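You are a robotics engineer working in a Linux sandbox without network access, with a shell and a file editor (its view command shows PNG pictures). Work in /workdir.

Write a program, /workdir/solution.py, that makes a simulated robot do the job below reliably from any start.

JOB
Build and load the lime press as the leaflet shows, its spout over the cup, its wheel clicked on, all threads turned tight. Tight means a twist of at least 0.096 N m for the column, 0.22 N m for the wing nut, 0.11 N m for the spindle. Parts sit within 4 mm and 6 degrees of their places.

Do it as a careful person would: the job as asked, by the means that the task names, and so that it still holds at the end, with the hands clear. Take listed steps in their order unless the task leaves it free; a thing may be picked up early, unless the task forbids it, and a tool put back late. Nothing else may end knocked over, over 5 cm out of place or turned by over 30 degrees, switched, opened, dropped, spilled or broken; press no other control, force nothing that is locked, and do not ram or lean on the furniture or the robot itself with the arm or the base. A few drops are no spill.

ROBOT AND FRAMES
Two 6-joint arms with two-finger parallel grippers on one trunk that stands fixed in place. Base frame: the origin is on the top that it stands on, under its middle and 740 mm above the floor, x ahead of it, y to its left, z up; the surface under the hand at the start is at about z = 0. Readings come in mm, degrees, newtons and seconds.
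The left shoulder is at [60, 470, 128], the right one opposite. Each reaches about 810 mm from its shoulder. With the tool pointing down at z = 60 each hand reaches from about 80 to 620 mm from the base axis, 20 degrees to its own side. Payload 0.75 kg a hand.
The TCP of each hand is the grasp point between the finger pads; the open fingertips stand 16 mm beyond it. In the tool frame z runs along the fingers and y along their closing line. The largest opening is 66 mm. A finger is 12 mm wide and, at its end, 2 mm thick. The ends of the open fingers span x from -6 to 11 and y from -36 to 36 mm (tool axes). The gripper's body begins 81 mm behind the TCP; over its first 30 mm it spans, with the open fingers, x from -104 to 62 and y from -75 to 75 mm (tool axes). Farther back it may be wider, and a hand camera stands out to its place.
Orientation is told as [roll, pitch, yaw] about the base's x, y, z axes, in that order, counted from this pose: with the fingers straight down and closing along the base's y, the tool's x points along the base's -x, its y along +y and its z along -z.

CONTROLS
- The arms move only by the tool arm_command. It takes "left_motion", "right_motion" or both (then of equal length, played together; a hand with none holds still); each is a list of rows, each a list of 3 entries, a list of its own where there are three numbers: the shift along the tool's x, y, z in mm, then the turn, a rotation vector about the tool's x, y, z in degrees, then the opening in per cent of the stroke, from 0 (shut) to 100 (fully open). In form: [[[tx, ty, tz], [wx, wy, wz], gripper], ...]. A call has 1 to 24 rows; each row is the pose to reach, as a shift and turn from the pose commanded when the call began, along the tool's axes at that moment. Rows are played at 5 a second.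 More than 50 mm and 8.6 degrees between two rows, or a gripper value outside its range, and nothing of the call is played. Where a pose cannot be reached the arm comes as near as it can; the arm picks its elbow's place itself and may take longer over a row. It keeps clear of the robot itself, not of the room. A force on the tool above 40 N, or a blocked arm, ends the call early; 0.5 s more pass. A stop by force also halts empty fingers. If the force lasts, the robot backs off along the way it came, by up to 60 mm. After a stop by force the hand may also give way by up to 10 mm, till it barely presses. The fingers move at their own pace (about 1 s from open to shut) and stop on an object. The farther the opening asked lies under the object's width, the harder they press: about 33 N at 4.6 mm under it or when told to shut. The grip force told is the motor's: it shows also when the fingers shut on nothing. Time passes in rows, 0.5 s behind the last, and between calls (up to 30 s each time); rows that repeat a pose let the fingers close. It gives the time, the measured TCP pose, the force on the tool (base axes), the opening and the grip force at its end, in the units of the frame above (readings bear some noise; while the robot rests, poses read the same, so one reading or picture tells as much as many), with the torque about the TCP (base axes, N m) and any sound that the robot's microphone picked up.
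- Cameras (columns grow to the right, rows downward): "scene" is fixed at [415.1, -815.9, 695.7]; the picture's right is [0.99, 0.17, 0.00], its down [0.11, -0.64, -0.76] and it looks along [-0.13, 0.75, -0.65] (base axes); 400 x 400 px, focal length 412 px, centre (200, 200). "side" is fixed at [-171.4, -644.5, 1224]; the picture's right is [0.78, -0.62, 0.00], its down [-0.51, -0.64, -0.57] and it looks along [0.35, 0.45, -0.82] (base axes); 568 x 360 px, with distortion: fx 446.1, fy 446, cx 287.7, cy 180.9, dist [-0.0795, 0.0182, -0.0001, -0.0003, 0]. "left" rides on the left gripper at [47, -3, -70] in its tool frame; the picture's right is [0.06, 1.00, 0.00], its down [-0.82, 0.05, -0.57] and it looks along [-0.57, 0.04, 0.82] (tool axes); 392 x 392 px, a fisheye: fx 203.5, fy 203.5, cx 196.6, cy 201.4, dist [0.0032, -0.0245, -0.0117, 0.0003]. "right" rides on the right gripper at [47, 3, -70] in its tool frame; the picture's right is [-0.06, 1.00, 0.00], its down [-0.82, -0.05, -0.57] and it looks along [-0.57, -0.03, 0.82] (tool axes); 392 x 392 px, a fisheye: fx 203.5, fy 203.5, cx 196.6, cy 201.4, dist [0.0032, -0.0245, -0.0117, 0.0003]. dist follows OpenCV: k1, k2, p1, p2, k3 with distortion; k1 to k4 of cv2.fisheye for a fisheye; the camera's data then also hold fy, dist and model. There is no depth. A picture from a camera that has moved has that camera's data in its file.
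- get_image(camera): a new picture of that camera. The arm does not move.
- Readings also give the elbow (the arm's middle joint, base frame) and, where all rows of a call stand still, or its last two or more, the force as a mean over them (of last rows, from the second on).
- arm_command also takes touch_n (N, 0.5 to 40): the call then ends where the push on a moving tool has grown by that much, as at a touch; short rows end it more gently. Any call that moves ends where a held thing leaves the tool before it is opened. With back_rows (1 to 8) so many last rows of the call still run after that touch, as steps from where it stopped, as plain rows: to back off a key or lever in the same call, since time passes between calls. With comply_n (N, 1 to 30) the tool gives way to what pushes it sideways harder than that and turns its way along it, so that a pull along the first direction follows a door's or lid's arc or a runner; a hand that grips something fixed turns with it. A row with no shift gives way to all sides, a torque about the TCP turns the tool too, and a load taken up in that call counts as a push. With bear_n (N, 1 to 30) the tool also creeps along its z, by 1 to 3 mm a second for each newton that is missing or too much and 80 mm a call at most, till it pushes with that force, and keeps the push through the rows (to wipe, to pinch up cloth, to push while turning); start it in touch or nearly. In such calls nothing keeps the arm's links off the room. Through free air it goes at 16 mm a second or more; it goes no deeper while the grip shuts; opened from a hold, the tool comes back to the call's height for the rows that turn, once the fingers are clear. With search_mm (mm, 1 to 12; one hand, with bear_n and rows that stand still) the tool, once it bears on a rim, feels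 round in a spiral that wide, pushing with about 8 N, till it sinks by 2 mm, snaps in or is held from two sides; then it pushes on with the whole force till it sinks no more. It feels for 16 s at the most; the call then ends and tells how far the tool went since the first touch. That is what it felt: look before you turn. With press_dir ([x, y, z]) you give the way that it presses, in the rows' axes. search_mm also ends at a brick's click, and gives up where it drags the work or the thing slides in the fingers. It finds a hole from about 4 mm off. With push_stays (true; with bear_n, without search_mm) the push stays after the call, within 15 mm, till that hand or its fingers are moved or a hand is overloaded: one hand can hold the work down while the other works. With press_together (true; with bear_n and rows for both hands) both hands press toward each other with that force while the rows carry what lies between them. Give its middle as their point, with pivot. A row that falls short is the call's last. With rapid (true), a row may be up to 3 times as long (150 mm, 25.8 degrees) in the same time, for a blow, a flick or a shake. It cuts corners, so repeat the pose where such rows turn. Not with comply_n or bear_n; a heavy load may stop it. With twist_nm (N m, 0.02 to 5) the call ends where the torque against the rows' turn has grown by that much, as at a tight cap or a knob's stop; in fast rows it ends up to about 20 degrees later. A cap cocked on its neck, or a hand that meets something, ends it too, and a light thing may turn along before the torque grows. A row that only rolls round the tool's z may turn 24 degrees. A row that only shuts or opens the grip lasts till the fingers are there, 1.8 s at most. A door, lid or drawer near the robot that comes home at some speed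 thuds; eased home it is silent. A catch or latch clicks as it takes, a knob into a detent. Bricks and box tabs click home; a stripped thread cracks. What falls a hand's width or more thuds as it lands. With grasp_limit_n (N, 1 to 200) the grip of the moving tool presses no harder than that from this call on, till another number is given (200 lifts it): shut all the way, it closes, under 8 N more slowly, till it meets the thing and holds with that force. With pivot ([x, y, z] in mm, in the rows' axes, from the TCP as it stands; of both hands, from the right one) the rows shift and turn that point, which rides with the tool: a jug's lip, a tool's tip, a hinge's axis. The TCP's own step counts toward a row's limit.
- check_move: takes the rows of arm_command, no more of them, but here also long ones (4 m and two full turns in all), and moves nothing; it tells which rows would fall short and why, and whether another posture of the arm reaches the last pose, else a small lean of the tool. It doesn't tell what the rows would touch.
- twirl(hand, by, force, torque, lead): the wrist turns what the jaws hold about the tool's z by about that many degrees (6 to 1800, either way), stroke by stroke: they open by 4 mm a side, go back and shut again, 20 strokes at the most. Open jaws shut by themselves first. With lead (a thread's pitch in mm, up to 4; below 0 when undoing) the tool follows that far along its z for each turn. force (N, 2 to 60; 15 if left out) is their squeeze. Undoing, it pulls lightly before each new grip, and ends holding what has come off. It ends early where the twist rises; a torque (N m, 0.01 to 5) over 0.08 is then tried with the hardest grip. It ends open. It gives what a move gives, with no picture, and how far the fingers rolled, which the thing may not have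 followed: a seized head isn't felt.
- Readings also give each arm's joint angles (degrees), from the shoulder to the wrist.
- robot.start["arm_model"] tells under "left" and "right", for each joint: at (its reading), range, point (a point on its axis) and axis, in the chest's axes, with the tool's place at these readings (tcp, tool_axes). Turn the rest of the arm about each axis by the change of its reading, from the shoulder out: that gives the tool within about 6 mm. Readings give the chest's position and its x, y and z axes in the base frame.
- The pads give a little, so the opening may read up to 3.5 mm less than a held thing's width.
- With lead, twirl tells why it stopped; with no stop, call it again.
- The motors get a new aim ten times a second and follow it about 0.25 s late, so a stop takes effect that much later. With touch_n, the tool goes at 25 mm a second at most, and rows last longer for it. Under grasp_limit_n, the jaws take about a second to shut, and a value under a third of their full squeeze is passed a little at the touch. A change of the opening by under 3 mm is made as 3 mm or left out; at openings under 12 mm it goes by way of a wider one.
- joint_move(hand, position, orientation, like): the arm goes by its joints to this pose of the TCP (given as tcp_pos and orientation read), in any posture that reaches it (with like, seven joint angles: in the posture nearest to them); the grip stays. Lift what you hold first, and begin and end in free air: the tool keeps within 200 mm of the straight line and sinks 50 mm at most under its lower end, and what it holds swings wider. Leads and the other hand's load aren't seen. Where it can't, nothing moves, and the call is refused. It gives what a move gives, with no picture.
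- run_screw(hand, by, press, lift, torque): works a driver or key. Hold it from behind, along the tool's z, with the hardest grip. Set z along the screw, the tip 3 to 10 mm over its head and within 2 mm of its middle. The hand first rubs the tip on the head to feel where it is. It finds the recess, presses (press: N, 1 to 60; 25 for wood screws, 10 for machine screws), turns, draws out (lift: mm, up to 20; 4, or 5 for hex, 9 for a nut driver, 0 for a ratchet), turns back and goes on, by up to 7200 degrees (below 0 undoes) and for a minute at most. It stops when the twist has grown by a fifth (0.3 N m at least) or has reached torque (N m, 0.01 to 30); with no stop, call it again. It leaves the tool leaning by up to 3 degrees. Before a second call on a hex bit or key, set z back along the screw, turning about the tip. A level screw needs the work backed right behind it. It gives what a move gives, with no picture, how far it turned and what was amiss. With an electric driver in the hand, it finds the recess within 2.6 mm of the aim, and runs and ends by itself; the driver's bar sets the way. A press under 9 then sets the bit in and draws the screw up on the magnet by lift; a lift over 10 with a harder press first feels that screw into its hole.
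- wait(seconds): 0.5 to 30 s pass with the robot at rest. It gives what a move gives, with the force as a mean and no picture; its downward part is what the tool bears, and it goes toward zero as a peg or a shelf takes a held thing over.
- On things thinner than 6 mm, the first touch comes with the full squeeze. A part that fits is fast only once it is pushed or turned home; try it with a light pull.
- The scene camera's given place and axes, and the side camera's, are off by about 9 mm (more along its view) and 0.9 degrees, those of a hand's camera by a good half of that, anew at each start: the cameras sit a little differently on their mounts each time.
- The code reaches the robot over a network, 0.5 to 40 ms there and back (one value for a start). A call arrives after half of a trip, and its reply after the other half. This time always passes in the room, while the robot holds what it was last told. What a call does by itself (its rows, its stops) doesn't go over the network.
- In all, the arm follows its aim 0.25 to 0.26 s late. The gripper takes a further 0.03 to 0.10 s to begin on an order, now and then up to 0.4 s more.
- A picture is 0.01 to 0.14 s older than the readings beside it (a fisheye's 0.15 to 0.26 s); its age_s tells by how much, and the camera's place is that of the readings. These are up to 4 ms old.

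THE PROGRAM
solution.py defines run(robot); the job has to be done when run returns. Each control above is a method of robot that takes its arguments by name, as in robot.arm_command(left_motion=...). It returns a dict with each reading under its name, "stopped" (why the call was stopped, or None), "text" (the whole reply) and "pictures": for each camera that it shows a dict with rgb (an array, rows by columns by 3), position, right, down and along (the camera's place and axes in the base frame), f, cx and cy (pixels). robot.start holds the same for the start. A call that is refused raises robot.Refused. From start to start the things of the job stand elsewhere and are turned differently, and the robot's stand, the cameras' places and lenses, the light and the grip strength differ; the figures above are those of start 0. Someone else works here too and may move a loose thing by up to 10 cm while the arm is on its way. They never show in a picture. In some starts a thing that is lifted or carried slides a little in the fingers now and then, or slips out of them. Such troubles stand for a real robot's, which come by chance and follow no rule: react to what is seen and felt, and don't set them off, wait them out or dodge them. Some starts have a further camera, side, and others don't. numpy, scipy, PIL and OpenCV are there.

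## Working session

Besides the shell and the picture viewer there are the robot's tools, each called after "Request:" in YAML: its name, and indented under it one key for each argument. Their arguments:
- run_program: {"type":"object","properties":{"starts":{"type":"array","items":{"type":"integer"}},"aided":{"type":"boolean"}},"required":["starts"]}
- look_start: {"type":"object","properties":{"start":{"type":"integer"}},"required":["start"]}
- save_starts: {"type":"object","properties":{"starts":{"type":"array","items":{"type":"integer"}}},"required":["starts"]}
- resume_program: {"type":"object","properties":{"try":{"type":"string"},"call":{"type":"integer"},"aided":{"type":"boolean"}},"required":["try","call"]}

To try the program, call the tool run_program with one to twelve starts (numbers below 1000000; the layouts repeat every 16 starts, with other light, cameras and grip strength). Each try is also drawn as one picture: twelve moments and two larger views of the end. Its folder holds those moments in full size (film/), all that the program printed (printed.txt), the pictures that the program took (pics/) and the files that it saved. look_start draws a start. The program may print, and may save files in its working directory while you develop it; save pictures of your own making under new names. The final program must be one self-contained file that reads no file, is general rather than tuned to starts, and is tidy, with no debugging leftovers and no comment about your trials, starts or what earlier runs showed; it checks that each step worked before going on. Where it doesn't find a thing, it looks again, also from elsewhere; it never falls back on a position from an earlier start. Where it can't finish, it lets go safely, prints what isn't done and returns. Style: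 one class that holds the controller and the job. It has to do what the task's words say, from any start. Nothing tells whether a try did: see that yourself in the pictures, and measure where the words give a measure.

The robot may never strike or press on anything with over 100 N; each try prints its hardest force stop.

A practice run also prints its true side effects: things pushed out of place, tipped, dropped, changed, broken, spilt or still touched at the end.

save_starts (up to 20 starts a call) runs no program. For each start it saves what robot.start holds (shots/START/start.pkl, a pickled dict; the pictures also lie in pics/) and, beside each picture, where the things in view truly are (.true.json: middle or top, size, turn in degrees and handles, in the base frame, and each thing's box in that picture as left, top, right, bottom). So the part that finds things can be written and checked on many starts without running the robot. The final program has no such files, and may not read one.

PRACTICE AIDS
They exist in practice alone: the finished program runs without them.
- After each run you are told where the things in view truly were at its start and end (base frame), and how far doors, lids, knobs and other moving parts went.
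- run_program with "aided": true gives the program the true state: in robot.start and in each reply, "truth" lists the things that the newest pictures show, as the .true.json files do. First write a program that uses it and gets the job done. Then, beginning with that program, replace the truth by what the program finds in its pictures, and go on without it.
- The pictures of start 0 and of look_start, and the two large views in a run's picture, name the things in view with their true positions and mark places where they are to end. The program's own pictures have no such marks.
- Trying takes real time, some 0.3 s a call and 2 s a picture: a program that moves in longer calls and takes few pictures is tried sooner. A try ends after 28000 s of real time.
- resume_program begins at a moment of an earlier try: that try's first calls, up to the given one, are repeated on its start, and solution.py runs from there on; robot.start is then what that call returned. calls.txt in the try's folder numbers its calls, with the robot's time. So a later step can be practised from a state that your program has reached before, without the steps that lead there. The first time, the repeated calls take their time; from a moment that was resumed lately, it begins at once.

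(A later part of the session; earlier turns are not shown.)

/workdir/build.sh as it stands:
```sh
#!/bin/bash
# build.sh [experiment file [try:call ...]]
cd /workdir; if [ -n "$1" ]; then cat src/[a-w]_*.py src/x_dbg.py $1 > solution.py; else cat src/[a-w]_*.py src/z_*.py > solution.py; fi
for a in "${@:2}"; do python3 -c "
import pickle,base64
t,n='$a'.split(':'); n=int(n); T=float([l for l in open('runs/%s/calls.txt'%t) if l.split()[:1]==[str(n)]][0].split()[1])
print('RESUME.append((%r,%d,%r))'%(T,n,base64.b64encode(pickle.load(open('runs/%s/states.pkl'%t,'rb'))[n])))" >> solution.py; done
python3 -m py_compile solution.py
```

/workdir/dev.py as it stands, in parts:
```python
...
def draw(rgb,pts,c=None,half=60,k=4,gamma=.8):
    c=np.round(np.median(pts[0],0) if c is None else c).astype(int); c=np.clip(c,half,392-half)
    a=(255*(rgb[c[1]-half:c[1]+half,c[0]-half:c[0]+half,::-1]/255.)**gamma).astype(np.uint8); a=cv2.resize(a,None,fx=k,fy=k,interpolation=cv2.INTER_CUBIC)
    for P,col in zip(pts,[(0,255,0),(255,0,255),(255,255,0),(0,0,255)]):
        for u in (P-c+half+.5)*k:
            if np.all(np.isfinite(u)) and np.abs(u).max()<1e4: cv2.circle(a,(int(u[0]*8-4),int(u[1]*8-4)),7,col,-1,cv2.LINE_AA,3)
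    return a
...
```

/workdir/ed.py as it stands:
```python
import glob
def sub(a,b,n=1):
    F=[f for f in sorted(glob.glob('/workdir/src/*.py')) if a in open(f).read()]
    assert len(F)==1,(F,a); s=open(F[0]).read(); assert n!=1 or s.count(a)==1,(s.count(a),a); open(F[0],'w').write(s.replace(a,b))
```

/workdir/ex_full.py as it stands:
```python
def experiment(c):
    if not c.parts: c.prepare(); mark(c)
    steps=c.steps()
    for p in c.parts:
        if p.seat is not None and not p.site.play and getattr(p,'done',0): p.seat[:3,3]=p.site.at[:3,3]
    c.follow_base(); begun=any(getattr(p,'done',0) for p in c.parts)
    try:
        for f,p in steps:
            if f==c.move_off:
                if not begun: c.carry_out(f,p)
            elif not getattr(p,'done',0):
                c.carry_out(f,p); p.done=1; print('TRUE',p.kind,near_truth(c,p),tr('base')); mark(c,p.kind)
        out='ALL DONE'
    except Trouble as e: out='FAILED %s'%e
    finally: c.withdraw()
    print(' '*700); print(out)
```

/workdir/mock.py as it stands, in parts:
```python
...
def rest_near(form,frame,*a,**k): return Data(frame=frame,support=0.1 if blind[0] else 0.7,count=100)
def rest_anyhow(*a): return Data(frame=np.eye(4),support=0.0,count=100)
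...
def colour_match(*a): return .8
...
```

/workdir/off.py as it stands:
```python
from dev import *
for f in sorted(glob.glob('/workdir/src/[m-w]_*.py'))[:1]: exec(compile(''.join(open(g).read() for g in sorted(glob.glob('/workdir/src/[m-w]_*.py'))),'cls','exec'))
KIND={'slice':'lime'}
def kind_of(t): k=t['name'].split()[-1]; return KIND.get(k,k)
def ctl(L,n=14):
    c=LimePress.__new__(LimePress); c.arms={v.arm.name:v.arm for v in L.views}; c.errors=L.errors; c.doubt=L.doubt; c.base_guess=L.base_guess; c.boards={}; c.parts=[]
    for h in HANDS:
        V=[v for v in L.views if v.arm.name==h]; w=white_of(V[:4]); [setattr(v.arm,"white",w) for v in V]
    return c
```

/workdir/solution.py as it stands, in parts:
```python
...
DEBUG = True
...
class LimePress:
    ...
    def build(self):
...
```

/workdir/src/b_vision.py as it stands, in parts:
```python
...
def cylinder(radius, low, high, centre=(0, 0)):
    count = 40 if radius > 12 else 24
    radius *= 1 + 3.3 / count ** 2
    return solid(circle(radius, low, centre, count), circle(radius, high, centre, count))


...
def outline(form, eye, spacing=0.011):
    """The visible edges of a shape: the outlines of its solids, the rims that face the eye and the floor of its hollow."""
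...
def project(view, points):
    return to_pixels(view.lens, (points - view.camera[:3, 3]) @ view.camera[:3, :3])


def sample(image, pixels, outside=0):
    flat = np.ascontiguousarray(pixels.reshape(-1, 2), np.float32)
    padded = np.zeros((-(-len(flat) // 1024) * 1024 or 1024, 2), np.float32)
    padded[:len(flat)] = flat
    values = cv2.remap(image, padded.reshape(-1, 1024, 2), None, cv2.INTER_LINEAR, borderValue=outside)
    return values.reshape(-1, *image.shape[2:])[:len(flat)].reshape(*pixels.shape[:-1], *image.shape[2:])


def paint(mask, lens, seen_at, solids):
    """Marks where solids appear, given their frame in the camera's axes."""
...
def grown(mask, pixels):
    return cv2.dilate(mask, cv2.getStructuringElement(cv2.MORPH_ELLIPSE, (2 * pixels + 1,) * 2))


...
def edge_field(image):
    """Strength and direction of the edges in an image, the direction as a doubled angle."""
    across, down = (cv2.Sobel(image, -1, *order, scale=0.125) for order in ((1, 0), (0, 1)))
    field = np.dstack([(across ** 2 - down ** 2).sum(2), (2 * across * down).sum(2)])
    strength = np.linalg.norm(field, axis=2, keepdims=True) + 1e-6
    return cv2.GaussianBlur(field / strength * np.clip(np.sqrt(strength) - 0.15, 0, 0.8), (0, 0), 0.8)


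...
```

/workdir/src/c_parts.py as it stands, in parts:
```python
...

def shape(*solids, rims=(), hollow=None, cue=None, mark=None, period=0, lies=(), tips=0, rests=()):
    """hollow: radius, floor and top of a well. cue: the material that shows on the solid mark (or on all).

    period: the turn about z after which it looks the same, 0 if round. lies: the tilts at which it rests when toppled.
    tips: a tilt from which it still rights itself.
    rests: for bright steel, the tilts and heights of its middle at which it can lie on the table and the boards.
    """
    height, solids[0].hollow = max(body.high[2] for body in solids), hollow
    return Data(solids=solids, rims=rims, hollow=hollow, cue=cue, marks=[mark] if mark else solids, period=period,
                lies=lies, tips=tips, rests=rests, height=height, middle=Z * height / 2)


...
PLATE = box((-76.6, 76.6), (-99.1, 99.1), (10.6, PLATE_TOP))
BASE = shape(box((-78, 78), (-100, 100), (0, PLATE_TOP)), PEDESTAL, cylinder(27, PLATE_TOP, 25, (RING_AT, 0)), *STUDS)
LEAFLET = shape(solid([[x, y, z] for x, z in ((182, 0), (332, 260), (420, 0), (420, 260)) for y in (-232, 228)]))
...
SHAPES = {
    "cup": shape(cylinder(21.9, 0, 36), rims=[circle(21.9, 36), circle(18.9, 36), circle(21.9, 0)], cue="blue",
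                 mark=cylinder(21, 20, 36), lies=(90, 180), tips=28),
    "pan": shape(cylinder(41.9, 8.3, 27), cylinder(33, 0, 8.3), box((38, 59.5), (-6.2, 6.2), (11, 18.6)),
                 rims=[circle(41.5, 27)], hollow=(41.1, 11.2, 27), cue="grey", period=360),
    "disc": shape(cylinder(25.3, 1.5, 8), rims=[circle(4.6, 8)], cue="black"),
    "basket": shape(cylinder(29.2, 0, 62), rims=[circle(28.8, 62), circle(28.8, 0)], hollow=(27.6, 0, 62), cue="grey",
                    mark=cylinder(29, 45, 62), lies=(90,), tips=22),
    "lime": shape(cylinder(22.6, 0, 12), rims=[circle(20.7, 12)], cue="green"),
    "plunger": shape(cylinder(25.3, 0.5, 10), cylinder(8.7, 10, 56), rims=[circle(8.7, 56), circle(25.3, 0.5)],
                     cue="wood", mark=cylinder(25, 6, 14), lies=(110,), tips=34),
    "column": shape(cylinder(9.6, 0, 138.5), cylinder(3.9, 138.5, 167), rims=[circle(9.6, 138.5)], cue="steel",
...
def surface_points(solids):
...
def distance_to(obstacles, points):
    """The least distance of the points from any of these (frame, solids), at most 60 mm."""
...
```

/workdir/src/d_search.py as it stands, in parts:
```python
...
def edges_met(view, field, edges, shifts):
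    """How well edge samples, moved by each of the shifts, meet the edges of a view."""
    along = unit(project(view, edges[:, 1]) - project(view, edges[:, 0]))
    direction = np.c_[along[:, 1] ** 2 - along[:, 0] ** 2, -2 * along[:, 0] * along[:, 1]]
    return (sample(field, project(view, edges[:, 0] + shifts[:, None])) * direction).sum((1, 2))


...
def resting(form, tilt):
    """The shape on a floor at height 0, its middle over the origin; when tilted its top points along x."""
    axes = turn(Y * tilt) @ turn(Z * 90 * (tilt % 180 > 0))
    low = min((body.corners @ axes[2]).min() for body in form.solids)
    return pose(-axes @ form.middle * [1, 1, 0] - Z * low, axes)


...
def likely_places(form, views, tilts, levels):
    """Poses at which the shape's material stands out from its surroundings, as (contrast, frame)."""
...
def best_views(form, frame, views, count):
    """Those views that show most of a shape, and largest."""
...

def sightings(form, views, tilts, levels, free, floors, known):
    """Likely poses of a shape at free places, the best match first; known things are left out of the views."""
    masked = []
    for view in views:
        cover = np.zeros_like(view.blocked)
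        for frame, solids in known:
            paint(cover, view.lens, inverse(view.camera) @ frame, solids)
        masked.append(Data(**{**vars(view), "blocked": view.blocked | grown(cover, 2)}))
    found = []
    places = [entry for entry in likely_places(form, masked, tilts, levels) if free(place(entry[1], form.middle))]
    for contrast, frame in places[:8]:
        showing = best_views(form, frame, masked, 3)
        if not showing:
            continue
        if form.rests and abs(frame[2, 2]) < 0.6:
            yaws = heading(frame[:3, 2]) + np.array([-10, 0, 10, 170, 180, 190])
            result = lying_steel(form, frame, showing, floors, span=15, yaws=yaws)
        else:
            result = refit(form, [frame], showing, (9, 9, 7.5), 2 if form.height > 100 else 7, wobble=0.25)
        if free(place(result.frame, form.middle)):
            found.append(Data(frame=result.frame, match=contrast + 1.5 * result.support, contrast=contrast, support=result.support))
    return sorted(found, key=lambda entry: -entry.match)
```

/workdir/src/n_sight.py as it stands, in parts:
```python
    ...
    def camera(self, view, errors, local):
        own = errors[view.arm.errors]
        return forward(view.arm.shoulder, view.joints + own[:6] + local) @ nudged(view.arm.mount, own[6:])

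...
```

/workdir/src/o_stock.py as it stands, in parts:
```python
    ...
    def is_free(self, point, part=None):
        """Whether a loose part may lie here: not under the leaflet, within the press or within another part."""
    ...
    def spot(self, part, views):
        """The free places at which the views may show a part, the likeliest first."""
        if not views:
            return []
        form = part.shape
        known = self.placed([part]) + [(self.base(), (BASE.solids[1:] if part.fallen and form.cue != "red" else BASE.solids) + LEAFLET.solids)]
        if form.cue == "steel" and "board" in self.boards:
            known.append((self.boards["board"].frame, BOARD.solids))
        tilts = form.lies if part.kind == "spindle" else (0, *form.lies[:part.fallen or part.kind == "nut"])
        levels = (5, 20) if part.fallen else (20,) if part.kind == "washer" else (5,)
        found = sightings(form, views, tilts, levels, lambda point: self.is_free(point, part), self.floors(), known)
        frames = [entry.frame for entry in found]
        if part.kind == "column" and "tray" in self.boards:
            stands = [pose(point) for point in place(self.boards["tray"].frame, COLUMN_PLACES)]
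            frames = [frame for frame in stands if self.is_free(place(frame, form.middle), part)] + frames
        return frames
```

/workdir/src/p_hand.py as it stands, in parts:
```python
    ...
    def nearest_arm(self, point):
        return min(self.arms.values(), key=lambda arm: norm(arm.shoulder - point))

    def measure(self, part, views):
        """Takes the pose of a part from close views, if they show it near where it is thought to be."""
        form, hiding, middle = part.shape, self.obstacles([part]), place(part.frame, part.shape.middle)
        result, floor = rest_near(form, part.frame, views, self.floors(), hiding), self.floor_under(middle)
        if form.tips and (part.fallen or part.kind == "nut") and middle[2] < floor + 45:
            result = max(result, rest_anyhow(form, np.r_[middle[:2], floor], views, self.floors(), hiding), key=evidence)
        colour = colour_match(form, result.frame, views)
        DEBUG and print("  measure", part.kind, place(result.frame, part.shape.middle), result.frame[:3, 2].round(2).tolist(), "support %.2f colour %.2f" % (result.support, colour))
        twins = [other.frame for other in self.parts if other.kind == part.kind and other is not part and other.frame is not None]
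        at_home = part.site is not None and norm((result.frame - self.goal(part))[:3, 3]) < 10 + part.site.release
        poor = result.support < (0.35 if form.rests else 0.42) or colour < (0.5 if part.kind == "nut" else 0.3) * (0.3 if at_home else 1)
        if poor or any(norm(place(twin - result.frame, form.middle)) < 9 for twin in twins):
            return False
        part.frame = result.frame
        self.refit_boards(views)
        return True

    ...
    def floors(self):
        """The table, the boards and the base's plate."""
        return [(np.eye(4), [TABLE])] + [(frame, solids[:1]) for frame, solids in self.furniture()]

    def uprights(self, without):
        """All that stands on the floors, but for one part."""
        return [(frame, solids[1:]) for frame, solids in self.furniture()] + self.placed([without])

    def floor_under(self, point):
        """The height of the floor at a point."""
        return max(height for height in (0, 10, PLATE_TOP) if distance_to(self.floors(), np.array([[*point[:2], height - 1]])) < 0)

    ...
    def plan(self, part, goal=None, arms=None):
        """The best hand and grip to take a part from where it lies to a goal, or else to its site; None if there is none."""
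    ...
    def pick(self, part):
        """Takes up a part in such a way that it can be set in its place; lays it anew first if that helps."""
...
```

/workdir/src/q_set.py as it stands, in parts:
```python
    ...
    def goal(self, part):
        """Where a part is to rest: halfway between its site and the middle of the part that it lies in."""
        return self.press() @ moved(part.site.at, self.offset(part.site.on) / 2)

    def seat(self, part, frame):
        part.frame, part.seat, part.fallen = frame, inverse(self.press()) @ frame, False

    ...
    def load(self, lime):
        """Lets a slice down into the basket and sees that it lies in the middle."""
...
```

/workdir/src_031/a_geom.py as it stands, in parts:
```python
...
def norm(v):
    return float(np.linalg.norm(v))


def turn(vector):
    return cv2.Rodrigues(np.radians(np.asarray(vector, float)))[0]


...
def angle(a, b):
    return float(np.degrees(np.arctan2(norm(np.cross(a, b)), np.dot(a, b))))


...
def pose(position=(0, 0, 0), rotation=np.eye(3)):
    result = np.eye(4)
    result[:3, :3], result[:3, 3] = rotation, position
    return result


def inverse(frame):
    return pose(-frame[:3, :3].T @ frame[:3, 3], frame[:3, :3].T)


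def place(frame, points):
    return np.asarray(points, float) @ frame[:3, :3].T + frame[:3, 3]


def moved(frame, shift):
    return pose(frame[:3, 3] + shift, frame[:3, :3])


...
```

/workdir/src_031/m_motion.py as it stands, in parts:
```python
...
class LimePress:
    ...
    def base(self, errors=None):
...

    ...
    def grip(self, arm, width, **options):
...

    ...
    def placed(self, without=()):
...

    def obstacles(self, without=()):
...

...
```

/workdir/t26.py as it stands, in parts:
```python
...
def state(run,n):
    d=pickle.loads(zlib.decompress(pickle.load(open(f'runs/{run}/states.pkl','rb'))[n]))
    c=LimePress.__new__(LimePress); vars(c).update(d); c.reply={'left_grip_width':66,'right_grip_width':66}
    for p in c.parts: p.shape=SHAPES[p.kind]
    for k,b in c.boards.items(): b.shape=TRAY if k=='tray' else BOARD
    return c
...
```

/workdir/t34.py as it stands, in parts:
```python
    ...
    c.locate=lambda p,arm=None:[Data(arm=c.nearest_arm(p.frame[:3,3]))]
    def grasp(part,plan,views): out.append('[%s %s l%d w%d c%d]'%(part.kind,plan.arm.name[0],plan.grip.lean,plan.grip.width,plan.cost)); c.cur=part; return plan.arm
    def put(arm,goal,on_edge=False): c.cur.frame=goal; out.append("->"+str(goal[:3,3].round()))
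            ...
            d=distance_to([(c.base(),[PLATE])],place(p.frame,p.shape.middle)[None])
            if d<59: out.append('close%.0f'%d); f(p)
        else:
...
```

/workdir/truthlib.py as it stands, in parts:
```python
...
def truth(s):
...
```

```bash
cd /workdir; cat > t51.py <<'E'
from off import *
# best close views of a true point in a run's log
def near_views(L,pt,after=0,n=3,maxd=260):
    out=[]
    for i,v in enumerate(L.views):
        if v.n<after: continue
        px=project(v,np.array(pt,float)[None])[0]; d=norm(v.camera[:3,3]-pt)
        if 40<px[0]<350 and 40<px[1]<300 and sample(v.blocked,px[None],1)[0]==0 and d<maxd: out.append((i,d,px))
    return out
if __name__=='__main__':
    ims=[]
    for run,pt,after in (('032_start1',(198,308,28),270),('032_start2',(385,503,18),200),('032_start7',(309,482,31),640),('032_start11',(456,532,28),260)):
        L=load(run); W=near_views(L,pt,after,maxd=420); print(run,[(i,L.views[i].tag,L.views[i].n,int(d)) for i,d,_ in W][:14])
        row=[]
        for i,d,px in (W[:3]+sorted(W,key=lambda w:w[1])[:2]+W*5)[:5]: row.append(draw(L.views[i].rgb,[px[None]],px,60,2))
        ims.append(np.hstack(row))
    cv2.imwrite('v/s.png',np.vstack(ims))
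E
python3 t51.py
```

```text
032_start1 [(61, 'look_at', 281, 216), (62, 'look_at', 284, 200), (66, 'survey', 296, 300), (67, 'survey', 299, 329), (82, 'survey', 348, 321), (83, 'survey', 351, 300), (98, 'survey', 400, 329), (114, 'survey', 450, 305), (115, 'survey', 453, 318), (130, 'survey', 503, 302), (131, 'survey', 506, 331), (146, 'survey', 553, 323), (147, 'survey', 556, 303), (162, 'survey', 603, 327)]
032_start2 [(74, 'survey', 281, 326), (75, 'survey', 284, 309), (91, 'survey', 334, 339), (106, 'survey', 386, 394), (107, 'survey', 389, 319), (123, 'survey', 439, 391), (138, 'survey', 486, 326), (139, 'survey', 489, 306), (155, 'survey', 541, 341), (175, 'look_at', 620, 280), (176, 'look_at', 623, 300), (177, 'look_at', 626, 188), (178, 'look_at', 629, 179), (179, 'look_at', 632, 189)]
032_start7 [(184, 'survey', 640, 345), (185, 'survey', 643, 288), (201, 'survey', 695, 345), (207, 'look_at', 715, 143), (208, 'look_at', 718, 153), (209, 'look_at', 721, 166), (210, 'look_at', 724, 133), (211, 'look_at', 727, 150), (212, 'look_at', 730, 170), (213, 'look_at', 733, 180), (214, 'look_at', 736, 152), (216, 'survey', 742, 292), (217, 'survey', 745, 286), (223, 'look_at', 765, 163)]
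032_start11 [(71, 'look_at', 306, 412), (78, 'survey', 327, 343), (79, 'survey', 330, 363), (80, 'survey', 333, 336), (81, 'survey', 336, 289), (96, 'survey', 383, 381), (109, 'look_at', 424, 344), (114, 'survey', 444, 358), (115, 'survey', 447, 349), (121, 'look_at', 467, 403), (137, 'look_at', 519, 386), (144, 'survey', 542, 339), (145, 'survey', 545, 360), (146, 'survey', 548, 336)]
```

View /workdir/v/s.png

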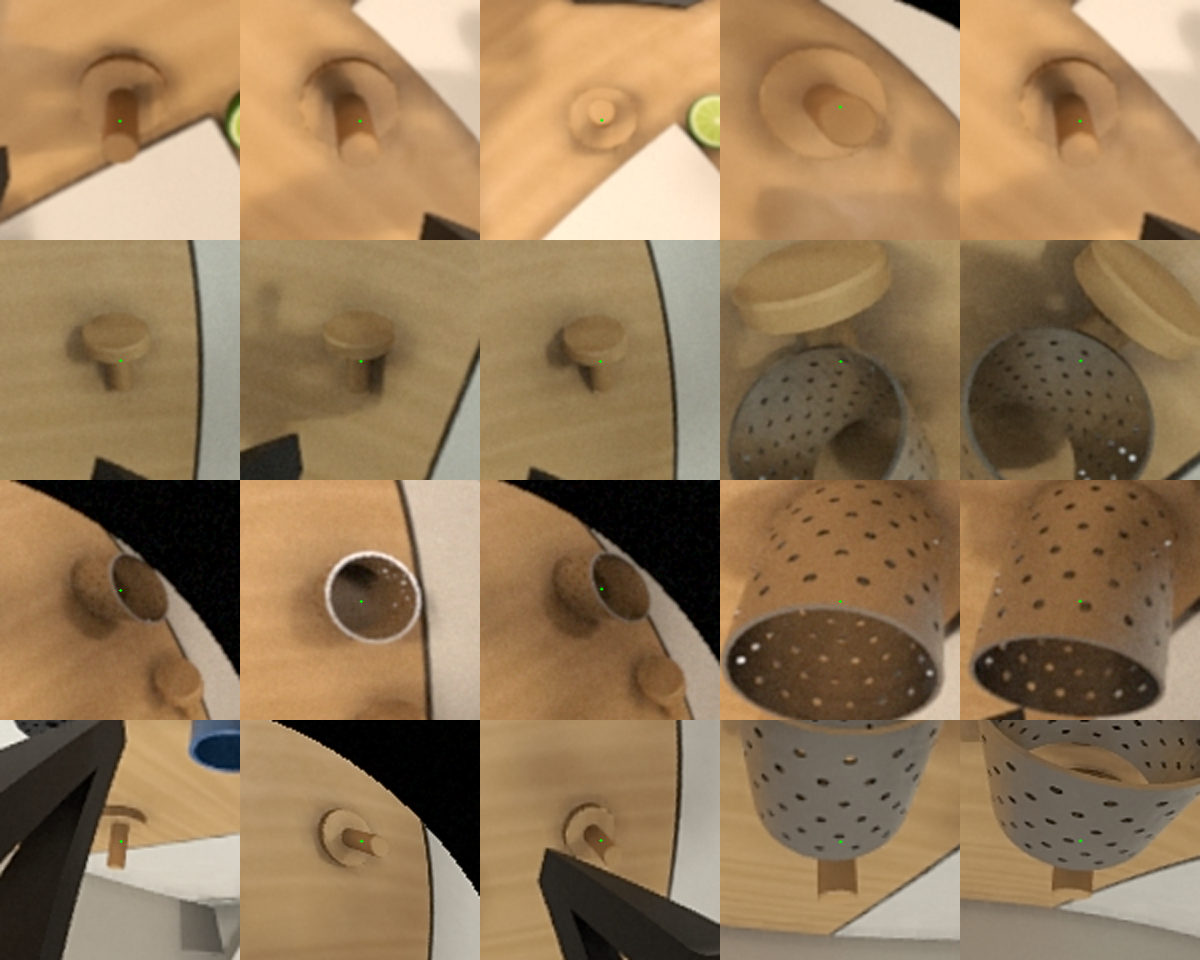

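```bash
cd /workdir; cat t26.py; cat > t52.py <<'E'
from off import *
import zlib,re
def state(run,n):
    S=pickle.load(open(f'runs/{run}/states.pkl','rb')); c=LimePress.__new__(LimePress); vars(c).update(pickle.loads(zlib.decompress(S[n])))
    for p in c.parts: p.shape=SHAPES[p.kind]
    c.reply={'left_grip_width':66,'right_grip_width':66}
    return c
def cases(s):
    run=f'032_start{s}'; T=open(f'runs/{run}/printed.txt').read()
    for m in re.finditer(r'TOPPLED (\w+) \[\((\[.*?\]), (.*?), (.*?)\)\]\n== mark (\d+)(?:.|\n)*?== mark (\d+)',T):
        yield run,m[1],np.array(eval(m[2])),float(m[4]),int(m[5]),int(m[6])
def outlined_places(form, views, points, tilts):
    """Poses at which the shape's outline meets most edges, in the squares round points on the floor, as (contrast, frame)."""
    steps, found = np.arange(-27, 28, 3.0), []
    shifts = np.array(list(itertools.product(steps, steps, [0])))
    fields = {id(view): edge_field(view.image) * (view.blocked == 0)[..., None] for view in views}
    for point in points:
        showing = best_views(form, pose(point), views, 3)
        for tilt in tilts if showing else ():
            guesses = [pose(point, turn(Z * yaw)) @ resting(form, tilt) for yaw in range(0, 360 if tilt % 180 else 1, 20)]
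            scores = np.zeros((len(guesses), len(shifts)))
            for view, (guess, score) in itertools.product(showing, zip(guesses, scores)):
                edges = place(guess, outline(form, place(inverse(guess), view.camera[:3, 3]), spacing=0.022))
                score += edges_met(view, fields[id(view)], edges, shifts) / (len(edges) + 10) / max(2, len(showing))
            guess, shift = np.unravel_index(scores.argmax(), scores.shape)
            found.append((scores.max(), moved(guesses[guess], shifts[shift])))
    return sorted(found, key=lambda entry: -entry[0])
if __name__=='__main__':
  for s in map(int,sys.argv[1:]):
    L=None
    for run,kind,pt,tilt,a,b in cases(s):
        if kind=='cup': continue
        L=L or load(run); c=state(run,a); part=[p for p in c.parts if p.kind==kind][0]
        V=[v for v in L.views if a<v.n<b]; sv=[v for v in V if v.tag=='survey']
        for name,views in (('near',V[:2]),('s0',sv[:8]),('s1',sv[8:16])):
            if not views: continue
            known=c.placed([part])+[(c.base(),BASE.solids[1:]+LEAFLET.solids)]
            masked=[]
            for view in views:
                cover=np.zeros_like(view.blocked)
                for frame,solids in known: paint(cover,view.lens,inverse(view.camera)@frame,solids)
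                masked.append(Data(**{**vars(view),"blocked":view.blocked|grown(cover,2)}))
            t=time.time(); pts=[np.array([x,y,0.]) for x in range(0,600,55) for y in range(-550,551,55)]
            pts=[p+Z*c.floor_under(p) for p in pts]
            tilts=(0,) if tilt%180==0 else part.shape.lies
            if tilts!=(0,): pts=[p for p in pts if norm(p[:2]-pt[:2])<150]
            F=[f for f in outlined_places(part.shape,masked,pts,tilts) if c.is_free(place(f[1],part.shape.middle),part)]
            d=[norm((place(f,part.shape.middle)-pt)[:2]) for _,f in F]; r=next((i for i,x in enumerate(d) if x<15),None)
            print(s,kind,pt,tilt,name,'rank',r,'score %.2f'%F[r][0] if r is not None else '','top',[round(f[0],2) for f in F[:4]],'%.0fs'%(time.time()-t),flush=True)
E
(python3 t52.py 0 1 2 4 5 6 > /tmp/a.txt 2>&1 &  python3 t52.py 7 10 11 12 13 15 > /tmp/b.txt 2>&1; wait); cat /tmp/a.txt /tmp/b.txt | sed 's/np.float64//g'
```

```text
from off import *
import zlib
def state(run,n):
    d=pickle.loads(zlib.decompress(pickle.load(open(f'runs/{run}/states.pkl','rb'))[n]))
    c=LimePress.__new__(LimePress); vars(c).update(d); c.reply={'left_grip_width':66,'right_grip_width':66}
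    for p in c.parts: p.shape=SHAPES[p.kind]
    for k,b in c.boards.items(): b.shape=TRAY if k=='tray' else BOARD
    return c
if __name__=='__main__':
    L=load('029_start1'); c=state('029_start1',653); T=c.boards['tray'].frame; print(T[:3,3],heading(T[:3,0]))
    V=L.views[97:100]; f=[f for k,f in L.views[99].parts if k=='nut'][0]
    r=fit_part(TRAY,T,V,(3,3,0.3,0.1,0.1,1),(10,6,3,2)); print(r.support,r.count,difference(r.frame,T))
    ims=[]
    for v in V:
        o=lambda fr,S:project(v,place(fr,outline(S,place(inverse(fr),v.camera[:3,3]),0.02)[:,0]))
        ims.append(draw(v.rgb,[o(f,SHAPES['nut']),o(T,TRAY),o(r.frame,TRAY)],half=90,k=2))
    cv2.imwrite('v/s.png',np.hstack(ims))
0 plunger [276. 256.  38.] 0.0 near rank 0 score 0.38 top [(0.38), (0.1), (0.08), (0.08)] 0s
0 basket [305. 486.  30.] 90.0 near rank 0 score 0.27 top [(0.27), (0.2), (0.14), (0.12)] 1s
1 plunger [198. 308.  28.] 0.0 near rank 0 score 0.25 top [(0.25), (0.17), (0.11), (0.1)] 0s
1 plunger [198. 308.  28.] 0.0 s0 rank 0 score 0.16 top [(0.16), (0.12), (0.1), (0.1)] 1s
1 plunger [198. 308.  28.] 0.0 s1 rank 0 score 0.17 top [(0.17), (0.11), (0.1), (0.1)] 1s
2 plunger [385. 503.  18.] 110.0 near rank 2 score 0.11 top [(0.12), (0.11), (0.11), (0.08)] 1s
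2 plunger [385. 503.  18.] 110.0 s0 rank 0 score 0.17 top [(0.17), (0.12), (0.11), (0.1)] 1s
2 plunger [385. 503.  18.] 110.0 s1 rank 0 score 0.18 top [(0.18), (0.14), (0.12), (0.1)] 1s
2 basket [413. 506.  42.] 52.0 near rank 1 score 0.13 top [(0.13), (0.13), (0.1), (0.09)] 1s
2 basket [413. 506.  42.] 52.0 s0 rank None  top [(0.13), (0.13), (0.13), (0.13)] 1s
2 basket [413. 506.  42.] 52.0 s1 rank 4 score 0.13 top [(0.18), (0.16), (0.14), (0.13)] 1s
4 plunger [236. 127.  28.] 0.0 near rank 0 score 0.28 top [(0.28), (0.12), (0.12), (0.1)] 0s
4 plunger [236. 127.  28.] 0.0 s0 rank 0 score 0.27 top [(0.27), (0.11), (0.1), (0.09)] 1s
4 plunger [236. 127.  28.] 0.0 s1 rank 0 score 0.21 top [(0.21), (0.11), (0.1), (0.1)] 1s
4 basket [415. 269.  40.] 90.0 near rank 0 score 0.40 top [(0.4), (0.17), (0.14), (0.14)] 1s
5 plunger [146. 161.  28.] 0.0 near rank 0 score 0.26 top [(0.26), (0.09), (0.08), (0.08)] 0s
5 plunger [146. 161.  28.] 0.0 s0 rank 0 score 0.19 top [(0.19), (0.12), (0.11), (0.1)] 1s
5 plunger [146. 161.  28.] 0.0 s1 rank 0 score 0.18 top [(0.18), (0.09), (0.09), (0.09)] 1s
6 plunger [153. 160.  28.] 0.0 near rank 0 score 0.26 top [(0.26), (0.11), (0.1), (0.09)] 0s
6 plunger [153. 160.  28.] 0.0 s0 rank 0 score 0.24 top [(0.24), (0.11), (0.11), (0.1)] 1s
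6 plunger [153. 160.  28.] 0.0 s1 rank 0 score 0.18 top [(0.18), (0.09), (0.09), (0.08)] 1s
7 plunger [391. 497.  18.] 110.0 near rank 0 score 0.13 top [(0.13), (0.08), (0.08), (0.08)] 1s
7 plunger [391. 497.  18.] 110.0 s0 rank 0 score 0.14 top [(0.14), (0.13), (0.13), (0.12)] 1s
7 plunger [391. 497.  18.] 110.0 s1 rank 0 score 0.19 top [(0.19), (0.14), (0.12), (0.1)] 1s
7 basket [309. 482.  31.] 0.0 near rank 0 score 0.32 top [(0.32), (0.2), (0.08), (0.07)] 0s
7 basket [309. 482.  31.] 0.0 s0 rank 0 score 0.37 top [(0.37), (0.3), (0.11), (0.11)] 1s
7 basket [309. 482.  31.] 0.0 s1 rank 0 score 0.34 top [(0.34), (0.28), (0.15), (0.1)] 1s
10 plunger [ 149. -311.   28.] 0.0 near rank 0 score 0.29 top [(0.29), (0.13), (0.11), (0.1)] 0s
10 plunger [ 149. -311.   28.] 0.0 s0 rank 0 score 0.21 top [(0.21), (0.11), (0.1), (0.1)] 1s
10 plunger [ 149. -311.   28.] 0.0 s1 rank 0 score 0.24 top [(0.24), (0.1), (0.1), (0.1)] 1s
10 basket [378. 497.  29.] 90.0 near rank 0 score 0.40 top [(0.4), (0.14), (0.1), (0.1)] 1s
11 plunger [456. 532.  28.] 0.0 near rank 0 score 0.22 top [(0.22), (0.09), (0.07), (0.07)] 0s
11 plunger [456. 532.  28.] 0.0 s0 rank 0 score 0.21 top [(0.21), (0.11), (0.1), (0.09)] 1s
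11 plunger [456. 532.  28.] 0.0 s1 rank 0 score 0.19 top [(0.19), (0.13), (0.09), (0.08)] 1s
11 basket [382. 504.  30.] 90.0 near rank 0 score 0.25 top [(0.25), (0.14), (0.11), (0.1)] 1s
12 plunger [395. 504.  18.] 110.0 near rank 0 score 0.17 top [(0.17), (0.1), (0.1), (0.09)] 1s
12 plunger [395. 504.  18.] 110.0 s0 rank 1 score 0.14 top [(0.17), (0.14), (0.13), (0.12)] 1s
12 plunger [395. 504.  18.] 110.0 s1 rank 2 score 0.12 top [(0.26), (0.18), (0.12), (0.11)] 1s
12 basket [407. 507.  42.] 52.0 near rank 1 score 0.12 top [(0.13), (0.12), (0.11), (0.1)] 1s
12 basket [407. 507.  42.] 52.0 s0 rank 2 score 0.12 top [(0.13), (0.13), (0.12), (0.11)] 1s
12 basket [407. 507.  42.] 52.0 s1 rank 4 score 0.14 top [(0.16), (0.15), (0.14), (0.14)] 1s
13 plunger [475. 524.  28.] 0.0 near rank 0 score 0.20 top [(0.2), (0.17), (0.1), (0.09)] 0s
13 basket [326. 488.  30.] 90.0 near rank 0 score 0.25 top [(0.25), (0.12), (0.09), (0.09)] 1s
15 plunger [472. 523.  28.] 0.0 near rank 0 score 0.25 top [(0.25), (0.15), (0.12), (0.09)] 0s
15 plunger [472. 523.  28.] 0.0 s0 rank 0 score 0.23 top [(0.23), (0.16), (0.11), (0.11)] 1s
15 plunger [472. 523.  28.] 0.0 s1 rank 0 score 0.19 top [(0.19), (0.18), (0.16), (0.15)] 1s
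15 basket [386. 499.  30.] 90.0 near rank 0 score 0.23 top [(0.23), (0.12), (0.11), (0.1)] 1s
```

```bash
cd /workdir; cat > t53.py <<'E'
from t52 import *
def true_tilt(f): return angle(f[:3,2],Z)
for s in map(int,sys.argv[1:]):
    L=None
    for run,kind,pt,tilt,a,b in cases(s):
        if kind=='cup': continue
        L=L or load(run); c=state(run,a); part=[p for p in c.parts if p.kind==kind][0]; form=part.shape
        V=[v for v in L.views if a<v.n<b and v.tag=='look_at'][2:]; fr=lambda v:[f for k,f in v.parts if k==kind][0]
        i=0; n=0; seen=[]
        while i<len(V)-1 and n<14:
            if not np.allclose(fr(V[i]),fr(V[i+1])): i+=1; continue
            views=V[i:i+2]; i+=2; part.frame=fr(views[0]); hiding=c.obstacles([part]); middle=place(part.frame,form.middle)
            T=[t for t in (views[0].truth['things'] if isinstance(views[0].truth,dict) else views[0].truth or []) if kind in t['name']]
            p0=np.array(T[0]['centre']) if T else pt; true=norm((middle-p0)[:2])<30
            if not true and any(norm(middle-m)<20 for m in seen): continue
            seen.append(middle); n+=1; floor=c.floor_under(middle)
            r=max(rest_near(form,part.frame,views,c.floors(),hiding),rest_anyhow(form,np.r_[middle[:2],floor],views,c.floors(),hiding),key=evidence)
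            P=place(r.frame,surface_points(form.solids)); m=place(r.frame,form.middle)
            full=sum(len(outline(form,place(inverse(r.frame),v.camera[:3,3]))) for v in views)
            print(s,kind,'TRUE ' if true else 'false','d %.0f dz %.0f'%(norm((m-p0)[:2]),m[2]-p0[2]),'tilt %.0f'%true_tilt(r.frame),'sup %.2f share %.2f col %.2f'%(r.support,r.count/full,colour_match(form,r.frame,views)),'low %.0f'%(P[:,2].min()-c.floor_under(m)),'in %.0f'%distance_to(c.uprights(part)+[(c.base(),BASE.solids[:1])],m+0.7*(P-m)),flush=True)
E
(python3 t53.py 0 1 2 4 5 6 > /tmp/a.txt 2>&1 &  python3 t53.py 7 10 11 12 13 15 > /tmp/b.txt 2>&1; wait); cat /tmp/a.txt /tmp/b.txt | grep -v false; cat /tmp/a.txt /tmp/b.txt | grep false | awk '$11>0.39'; cat /tmp/a.txt /tmp/b.txt | grep -c false
```

```text
0 plunger TRUE  d 5 dz 1 tilt 0 sup 0.80 share 1.00 col 0.79 low 1 in 32
0 basket TRUE  d 4 dz -0 tilt 90 sup 0.70 share 1.00 col 0.73 low 2 in 60
0 basket TRUE  d 7 dz -0 tilt 1 sup 0.58 share 1.03 col 0.86 low -1 in 43
1 plunger TRUE  d 3 dz 1 tilt 0 sup 0.51 share 1.00 col 0.87 low 1 in 44
2 basket TRUE  d 21 dz -15 tilt 88 sup 0.25 share 0.99 col 0.33 low -2 in 60
2 basket TRUE  d 11 dz -17 tilt 12 sup 0.24 share 0.98 col 0.39 low -11 in 60
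2 basket TRUE  d 17 dz -12 tilt 92 sup 0.32 share 0.99 col 0.65 low 1 in 60
2 basket TRUE  d 3 dz -14 tilt 86 sup 0.23 share 1.02 col 0.53 low -2 in 60
2 basket TRUE  d 28 dz -19 tilt 85 sup 0.21 share 0.98 col 0.36 low -8 in 60
2 basket TRUE  d 7 dz -9 tilt 95 sup 0.25 share 1.01 col 0.03 low 3 in 60
2 basket TRUE  d 6 dz -5 tilt 21 sup 0.23 share 0.98 col 0.42 low -2 in 60
4 basket TRUE  d 10 dz -0 tilt 90 sup 0.85 share 1.00 col 0.68 low 2 in 60
4 basket TRUE  d 10 dz 1 tilt 1 sup 0.46 share 0.98 col 0.79 low 1 in 60
7 basket TRUE  d 3 dz 1 tilt 3 sup 0.42 share 1.02 col 0.05 low -1 in 60
7 basket TRUE  d 4 dz -0 tilt 0 sup 0.50 share 1.01 col 0.08 low -0 in 60
7 basket TRUE  d 3 dz 1 tilt 3 sup 0.43 share 1.00 col 0.05 low -1 in 60
7 basket TRUE  d 4 dz 1 tilt 2 sup 0.55 share 1.02 col 0.11 low -0 in 60
7 basket TRUE  d 4 dz 0 tilt 1 sup 0.46 share 0.99 col 0.08 low -0 in 60
10 plunger TRUE  d 2 dz 1 tilt 0 sup 0.56 share 1.00 col 0.75 low 1 in 60
10 basket TRUE  d 9 dz 1 tilt 91 sup 0.77 share 1.00 col 0.56 low 2 in 60
10 basket TRUE  d 7 dz 0 tilt 0 sup 0.58 share 1.01 col 0.80 low -0 in 60
11 basket TRUE  d 2 dz -0 tilt 91 sup 0.69 share 1.33 col 0.70 low 2 in 60
11 basket TRUE  d 3 dz -1 tilt 1 sup 0.61 share 1.01 col 0.73 low -1 in 35
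12 basket TRUE  d 8 dz -16 tilt 14 sup 0.32 share 0.99 col 0.38 low -11 in 60
12 basket TRUE  d 5 dz -1 tilt 96 sup 0.28 share 1.00 col 0.39 low 10 in 60
12 basket TRUE  d 10 dz -8 tilt 0 sup 0.26 share 0.97 col 0.38 low 3 in 60
12 basket TRUE  d 4 dz -19 tilt 20 sup 0.27 share 1.02 col 0.57 low -15 in 60
12 basket TRUE  d 6 dz -17 tilt 14 sup 0.24 share 0.98 col 0.35 low -12 in 60
12 basket TRUE  d 11 dz -7 tilt 24 sup 0.33 share 0.99 col 0.26 low -4 in 60
12 basket TRUE  d 9 dz -11 tilt 19 sup 0.28 share 0.99 col 0.29 low -6 in 60
12 basket TRUE  d 5 dz -13 tilt 22 sup 0.31 share 0.99 col 0.29 low -10 in 60
13 plunger TRUE  d 4 dz 3 tilt 0 sup 0.52 share 1.00 col 0.92 low 3 in 60
13 basket TRUE  d 4 dz 1 tilt 89 sup 0.65 share 1.01 col 0.82 low 2 in 60
13 basket TRUE  d 5 dz -0 tilt 1 sup 0.51 share 1.02 col 0.80 low -1 in 54
15 basket TRUE  d 2 dz -1 tilt 89 sup 0.64 share 1.01 col 0.84 low 1 in 60
15 basket TRUE  d 2 dz -1 tilt 1 sup 0.56 share 0.75 col 0.86 low -1 in 33
160
```

```bash
cd /workdir; cat /tmp/a.txt /tmp/b.txt | grep false | sort -k11 -n -r | head -5; python3 - <<'E'
from ed import sub
sub('''def sightings(form, views, tilts, levels, free, floors, known):
    """Likely poses of a shape at free places, the best match first; known things are left out of the views."""
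    masked = []
    for view in views:
        cover = np.zeros_like(view.blocked)
        for frame, solids in known:
            paint(cover, view.lens, inverse(view.camera) @ frame, solids)
        masked.append(Data(**{**vars(view), "blocked": view.blocked | grown(cover, 2)}))
    found = []
    places = [entry for entry in likely_places(form, masked, tilts, levels) if free(place(entry[1], form.middle))]
    for contrast, frame in places[:8]:
        showing = best_views(form, frame, masked, 3)
''','''def masked(view, known):
    """A view with these (frame, solids) left out."""
    cover = np.zeros_like(view.blocked)
    for frame, solids in known:
        paint(cover, view.lens, inverse(view.camera) @ frame, solids)
    return Data(**{**vars(view), "blocked": view.blocked | grown(cover, 2)})


def outlined_places(form, views, floor_under):
    """Poses on the table and the boards at which a shape's outline meets most edges, the best match first."""
    steps, found = np.arange(-27, 28, 3.0), []
    shifts = np.array(list(itertools.product(steps, steps, [0])))
    fields = {id(view): edge_field(view.image) * (view.blocked == 0)[..., None] for view in views}
    for x, y in itertools.product(range(0, 620, 55), range(-550, 551, 55)):
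        point = np.array([x, y, floor_under([x, y])], float)
        showing = [view for view in best_views(form, pose(point), views, 3) if norm(view.camera[:3, 3] - point) < 480]
        for tilt in (0, *form.lies) if showing else ():
            guesses = [pose(point, turn(Z * yaw)) @ resting(form, tilt) for yaw in range(0, 360 if tilt else 1, 20)]
            scores = np.zeros((len(guesses), len(shifts)))
            for view, (guess, score) in itertools.product(showing, zip(guesses, scores)):
                edges = place(guess, outline(form, place(inverse(guess), view.camera[:3, 3]), spacing=0.022))
                score += edges_met(view, fields[id(view)], edges, shifts) / (len(edges) + 10) / max(2, len(showing))
            guess, shift = np.unravel_index(scores.argmax(), scores.shape)
            found.append((scores.max() * (0.8 if tilt else 1), moved(guesses[guess], shifts[shift])))
    frames = []
    for _, frame in sorted(found, key=lambda entry: -entry[0])[:30]:
        if all(norm(place(frame - other, form.middle)) > 20 for other in frames):
            frames.append(frame)
    return frames


def sightings(form, views, tilts, levels, free, floors):
    """Poses at free places that show both the material and the outline of a shape, the best match first."""
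    found = []
    places = [entry for entry in likely_places(form, views, tilts, levels) if free(place(entry[1], form.middle))]
    for contrast, frame in places[:8]:
        showing = best_views(form, frame, views, 3)
''')
sub('''            found.append(Data(frame=result.frame, match=contrast + 1.5 * result.support, contrast=contrast, support=result.support))
    return sorted(found, key=lambda entry: -entry.match)''','''            found.append((contrast + 1.5 * result.support, result.frame))
    return [frame for _, frame in sorted(found, key=lambda entry: -entry[0])]''')
sub('''        tilts = form.lies if part.kind''','''        views = [masked(view, known) for view in views]
        if form.faint and part.fallen:
            return [frame for frame in outlined_places(form, views, self.floor_under) if self.is_free(place(frame, form.middle), part)]
        tilts = form.lies if part.kind''')
sub('''        found = sightings(form, views, tilts, levels, lambda point: self.is_free(point, part), self.floors(), known)
        frames = [entry.frame for entry in found]
''','''        frames = sightings(form, views, tilts, levels, lambda point: self.is_free(point, part), self.floors())
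''')
sub("cue=None, mark=None, period=0,","cue=None, mark=None, faint=False, period=0,")
sub('''cue: the material that shows on the solid mark (or on all).

    period:''','''cue: the material that shows on the solid mark (or on all).

    faint: on the bare table it has the table's colour. period:''')
sub("marks=[mark] if mark else solids, period=period,\n                lies=lies,","marks=[mark] if mark else solids, faint=faint,\n                period=period, lies=lies,")
sub("mark=cylinder(29, 45, 62), lies=(90,), tips=22)","mark=cylinder(29, 45, 62), faint=True, lies=(90,), tips=22)")
sub("mark=cylinder(25, 6, 14), lies=(110,), tips=34)","mark=cylinder(25, 6, 14), faint=True, lies=(110,), tips=34)")
sub('''        poor = result.support < (0.35 if form.rests else 0.42) or colour < (0.5 if part.kind == "nut" else 0.3) * (0.3 if at_home else 1)
        if poor or any(''','''        needed = 0 if form.faint else (0.5 if part.kind == "nut" else 0.3) * (0.3 if at_home else 1)
        poor = result.support < (0.35 if form.rests else 0.4 if form.faint else 0.42) or colour < needed
        if poor or any(''')
E
sed -n '/^def shape/,/^def wing/p' src/c_parts.py; grep -n "sightings(" *.py src/*.py | grep -v solution
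```

```text
7 plunger false d 224 dz -3 tilt 98 sup 0.37 share 1.00 col 0.72 low -6 in 60
4 plunger false d 345 dz -17 tilt 107 sup 0.37 share 0.72 col 0.06 low -7 in -1
12 basket false d 257 dz -9 tilt 0 sup 0.35 share 0.73 col 0.53 low -8 in 5
7 plunger false d 767 dz 14 tilt 100 sup 0.34 share 0.94 col 0.44 low 11 in -5
1 plunger false d 613 dz 7 tilt 0 sup 0.32 share 0.53 col 0.08 low -3 in -9
def shape(*solids, rims=(), hollow=None, cue=None, mark=None, faint=False, period=0, lies=(), tips=0, rests=()):
    """hollow: radius, floor and top of a well. cue: the material that shows on the solid mark (or on all).

    faint: on the bare table it has the table's colour. period: the turn about z after which it looks the same, 0 if round. lies: the tilts at which it rests when toppled.
    tips: a tilt from which it still rights itself.
    rests: for bright steel, the tilts and heights of its middle at which it can lie on the table and the boards.
    """
    height, solids[0].hollow = max(body.high[2] for body in solids), hollow
    return Data(solids=solids, rims=rims, hollow=hollow, cue=cue, marks=[mark] if mark else solids, faint=faint,
                period=period, lies=lies, tips=tips, rests=rests, height=height, middle=Z * height / 2)


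def wing(side):
src/d_search.py:355:def sightings(form, views, tilts, levels, free, floors):
src/o_stock.py:41:        frames = sightings(form, views, tilts, levels, lambda point: self.is_free(point, part), self.floors())
```

```bash
cd /workdir; python3 - <<'E'
from ed import sub
sub('''    faint: on the bare table it has the table's colour. period: the turn about z after which it looks the same, 0 if round. lies: the tilts at which it rests when toppled.
    tips: a tilt from which it still rights itself.
''','''    faint: on the bare table it has the table's colour. period: the turn about z after which it looks the same, 0 if round.
    lies: the tilts at which it rests when toppled. tips: a tilt from which it still rights itself.
''')
sub('''needed = 0 if form.faint else (0.5 if part.kind == "nut" else 0.3) * (0.3 if at_home else 1)''','''needed = dict(basket=0, nut=0.5).get(part.kind, 0.3) * (0.3 if at_home else 1)''')
E
./build.sh ex_full.py; cat > t54.py <<'E'
# plans for all lying nuts as measured in run 032, with the press built up to the washers
from t52 import *
LimePress.allowed=lambda *a:True
for s in map(int,sys.argv[1:]):
    run=f'032_start{s}'; L=load(run); S=pickle.load(open(f'runs/{run}/states.pkl','rb')); marks=sorted(S)
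    T=open(f'runs/{run}/printed.txt').read(); k=len(re.findall('^NUT',T,re.M))
    c=state(run,marks[0]); c.busy=None; nuts=[p for p in c.parts if p.kind=='nut']; out=[]
    for a,b in list(zip(marks,marks[1:]))[:k]:
        V=[v for v in L.views if a<v.n<b][:2]; fr=[f for kk,f in V[0].parts if kk=='nut']; tgt=min(range(2),key=lambda i:angle(place(fr[i],Z*10)-V[0].camera[:3,3],V[0].camera[:3,2]) + angle(place(fr[i],Z*10)-V[1].camera[:3,3],V[1].camera[:3,2]))
        nuts[tgt].frame=fr[tgt]; c.measure(nuts[tgt],V)
    c.locate=lambda p,arm=None:[Data(arm=c.nearest_arm(p.frame[:3,3]))]
    def grasp(part,plan,views): out.append('[%s %s l%d w%d c%d]'%(part.kind,plan.arm.name[0],plan.grip.lean,plan.grip.width,plan.cost)); c.cur=part; return plan.arm
    def put(arm,goal,on_edge=False): c.cur.frame=goal; out.append("->"+str(goal[:3,3].round()))
    c.grasp,c.put_down,c.lift=grasp,put,lambda a:a; c.grip=c.travel=c.slide=c.settle=lambda *a,**k:0; c.tool=lambda a:np.eye(4)
    for f,p in c.steps():
        if f==c.move_off:
            d=distance_to([(c.base(),[PLATE])],place(p.frame,p.shape.middle)[None])
            if d<59: out.append('close%.0f'%d); f(p)
        else:
            if p.kind in('nut',):
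                try: c.pick(p)
                except Trouble as e: out.append(str(e))
            c.seat(p,c.goal(p))
    print(s,' '.join(out),flush=True)
E
(python3 t54.py 0 2 4 5 6 7 > /tmp/a.txt 2>&1 &  python3 t54.py 1 10 11 12 13 15 > /tmp/b.txt 2>&1; wait); cat /tmp/a.txt /tmp/b.txt | grep -v "stand up\|measure\|board"
```

```text
0 [nut r l-15 w9 c60] ->[ 293. -237.   14.] [nut r l20 w39 c13] [nut r l0 w9 c44] ->[ 293. -237.   14.] [nut r l0 w39 c1]
2 [nut r l0 w9 c48] ->[ 281. -315.   14.] [nut r l20 w39 c11] [nut r l0 w39 c2]
4 close29 [nut r l-45 w9 c77] ->[ 261. -183.   14.] [nut r l0 w9 c61] ->[ 483. -395.    5.] [nut r l46 w39 c24] [nut r l20 w39 c11]
5 [nut r l75 w39 c87] ->[ 396. -235.   13.] [nut r l38 w39 c20] [nut r l10 w39 c4]
6 close53 [spindle r l64 w28 c68] ->[ 350. -495.    6.] [nut r l56 w39 c32] ->[ 282. -284.   12.] [nut r l38 w39 c20] [nut r l10 w39 c5]
7 [nut r l56 w39 c28] ->[ 298. -304.   12.] [nut r l20 w39 c11] [nut r l0 w39 c1]
1 close24 [nut r l56 w39 c36] ->[ 282. -284.   12.] [nut r l-30 w39 c15] [nut r l-30 w9 c59] ->[ 313. -258.   14.] [nut r l0 w15 c1]
10 [nut r l56 w39 c25] ->[ 333. -371.   12.] [nut r l20 w39 c11] [nut r l0 w39 c1]
11 [nut r l56 w39 c29] ->[ 298. -304.   12.] [nut r l38 w39 c20] [nut r l0 w9 c48] ->[ 313. -258.   14.] [nut r l10 w39 c5]
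12 [nut r l-30 w9 c52] ->[ 351. -364.   14.] [nut r l20 w15 c17] [nut r l0 w9 c50] ->[ 351. -364.   14.] [nut r l0 w39 c1]
13 close9 [nut r l0 w9 c44] ->[ 272. -217.   14.] [nut r l38 w39 c21] [nut r l10 w39 c6]
15 [nut r l0 w9 c63] ->[ 328. -245.   15.] [nut r l38 w15 c26] [nut r l10 w39 c5]
```

```bash
cd /workdir; cat > build.sh <<'E'
#!/bin/bash
# build.sh [experiment file [try:call ...]]; without arguments: the final program (debug lines stripped)
cd /workdir; if [ -n "$1" ]; then cat src/[a-w]_*.py src/x_dbg.py $1 > solution.py; else cat src/[a-w]_*.py src/z_*.py | grep -v '^ *DEBUG\b' > solution.py; fi
for a in "${@:2}"; do python3 -c "
import pickle,base64
t,n='$a'.split(':'); n=int(n); T=float([l for l in open('runs/%s/calls.txt'%t) if l.split()[:1]==[str(n)]][0].split()[1])
print('RESUME.append((%r,%d,%r))'%(T,n,base64.b64encode(pickle.load(open('runs/%s/states.pkl'%t,'rb'))[n])))" >> solution.py; done
python3 -m py_compile solution.py
E
./build.sh; grep -c DEBUG solution.py; python3 lint.py solution.py | grep -v "bad call shape"; sed -i "s/' '\*700/' '*2400/" ex_full.py; ./build.sh ex_full.py; python3 mock.py 1 0.05 3; rm -rf src_033; cp -r src src_033
```

```text
0
unused local index in fit
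unused local side in wing
unused local at in crossbar_with
unused local point in grips
unused local width in grips
unused local depth in grips
unused local squeeze in grips
unused local leans in grips
unused local gap in grips
unused local cost in grips
unused local side in grips
unused local low in grips
unused local spacing in lattice
unused local edges in fit_part
unused local frame in frames_of
unused local score in search_base
unused local score in best_shifts
unused local wobble in refit
unused local doubt in refit
unused local frame in aim_spout
unused local floors in lying_steel
unused local tilt in lying_steel
unused local middle in lying_steel
unused local frame in spun
unused local even in rest_near
unused local point in rest_anyhow
unused local point in lambda
unused local free in find_patch
unused local labels in find_patch
unused local score in outlined_places
unused local self in paced
unused local arm in paced
unused local joints_at in paced
unused local without in placed
unused local self in clearance
unused local self in raised
unused local self in span
unused local frames in find_route
unused local self in facing
unused local self in camera
unused local eye in lambda
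unused local shift in look_round
unused local self in viewpoint
unused local self in off_floor
unused local sunk in best_grip
unused local self in way_out
unused local self in offset
unused local self in turns_of
unused local self in hold_at
unused local uprights in hover
unused local self in over
unused local self in to_go
unused globals ['STUD_TOP', 'run']
dup []
unused methods ['__init__']
clash set()
the basket is not in the fingers.
the nut is not where it was seen.
The press is built and loaded.
calls 872 51s
```

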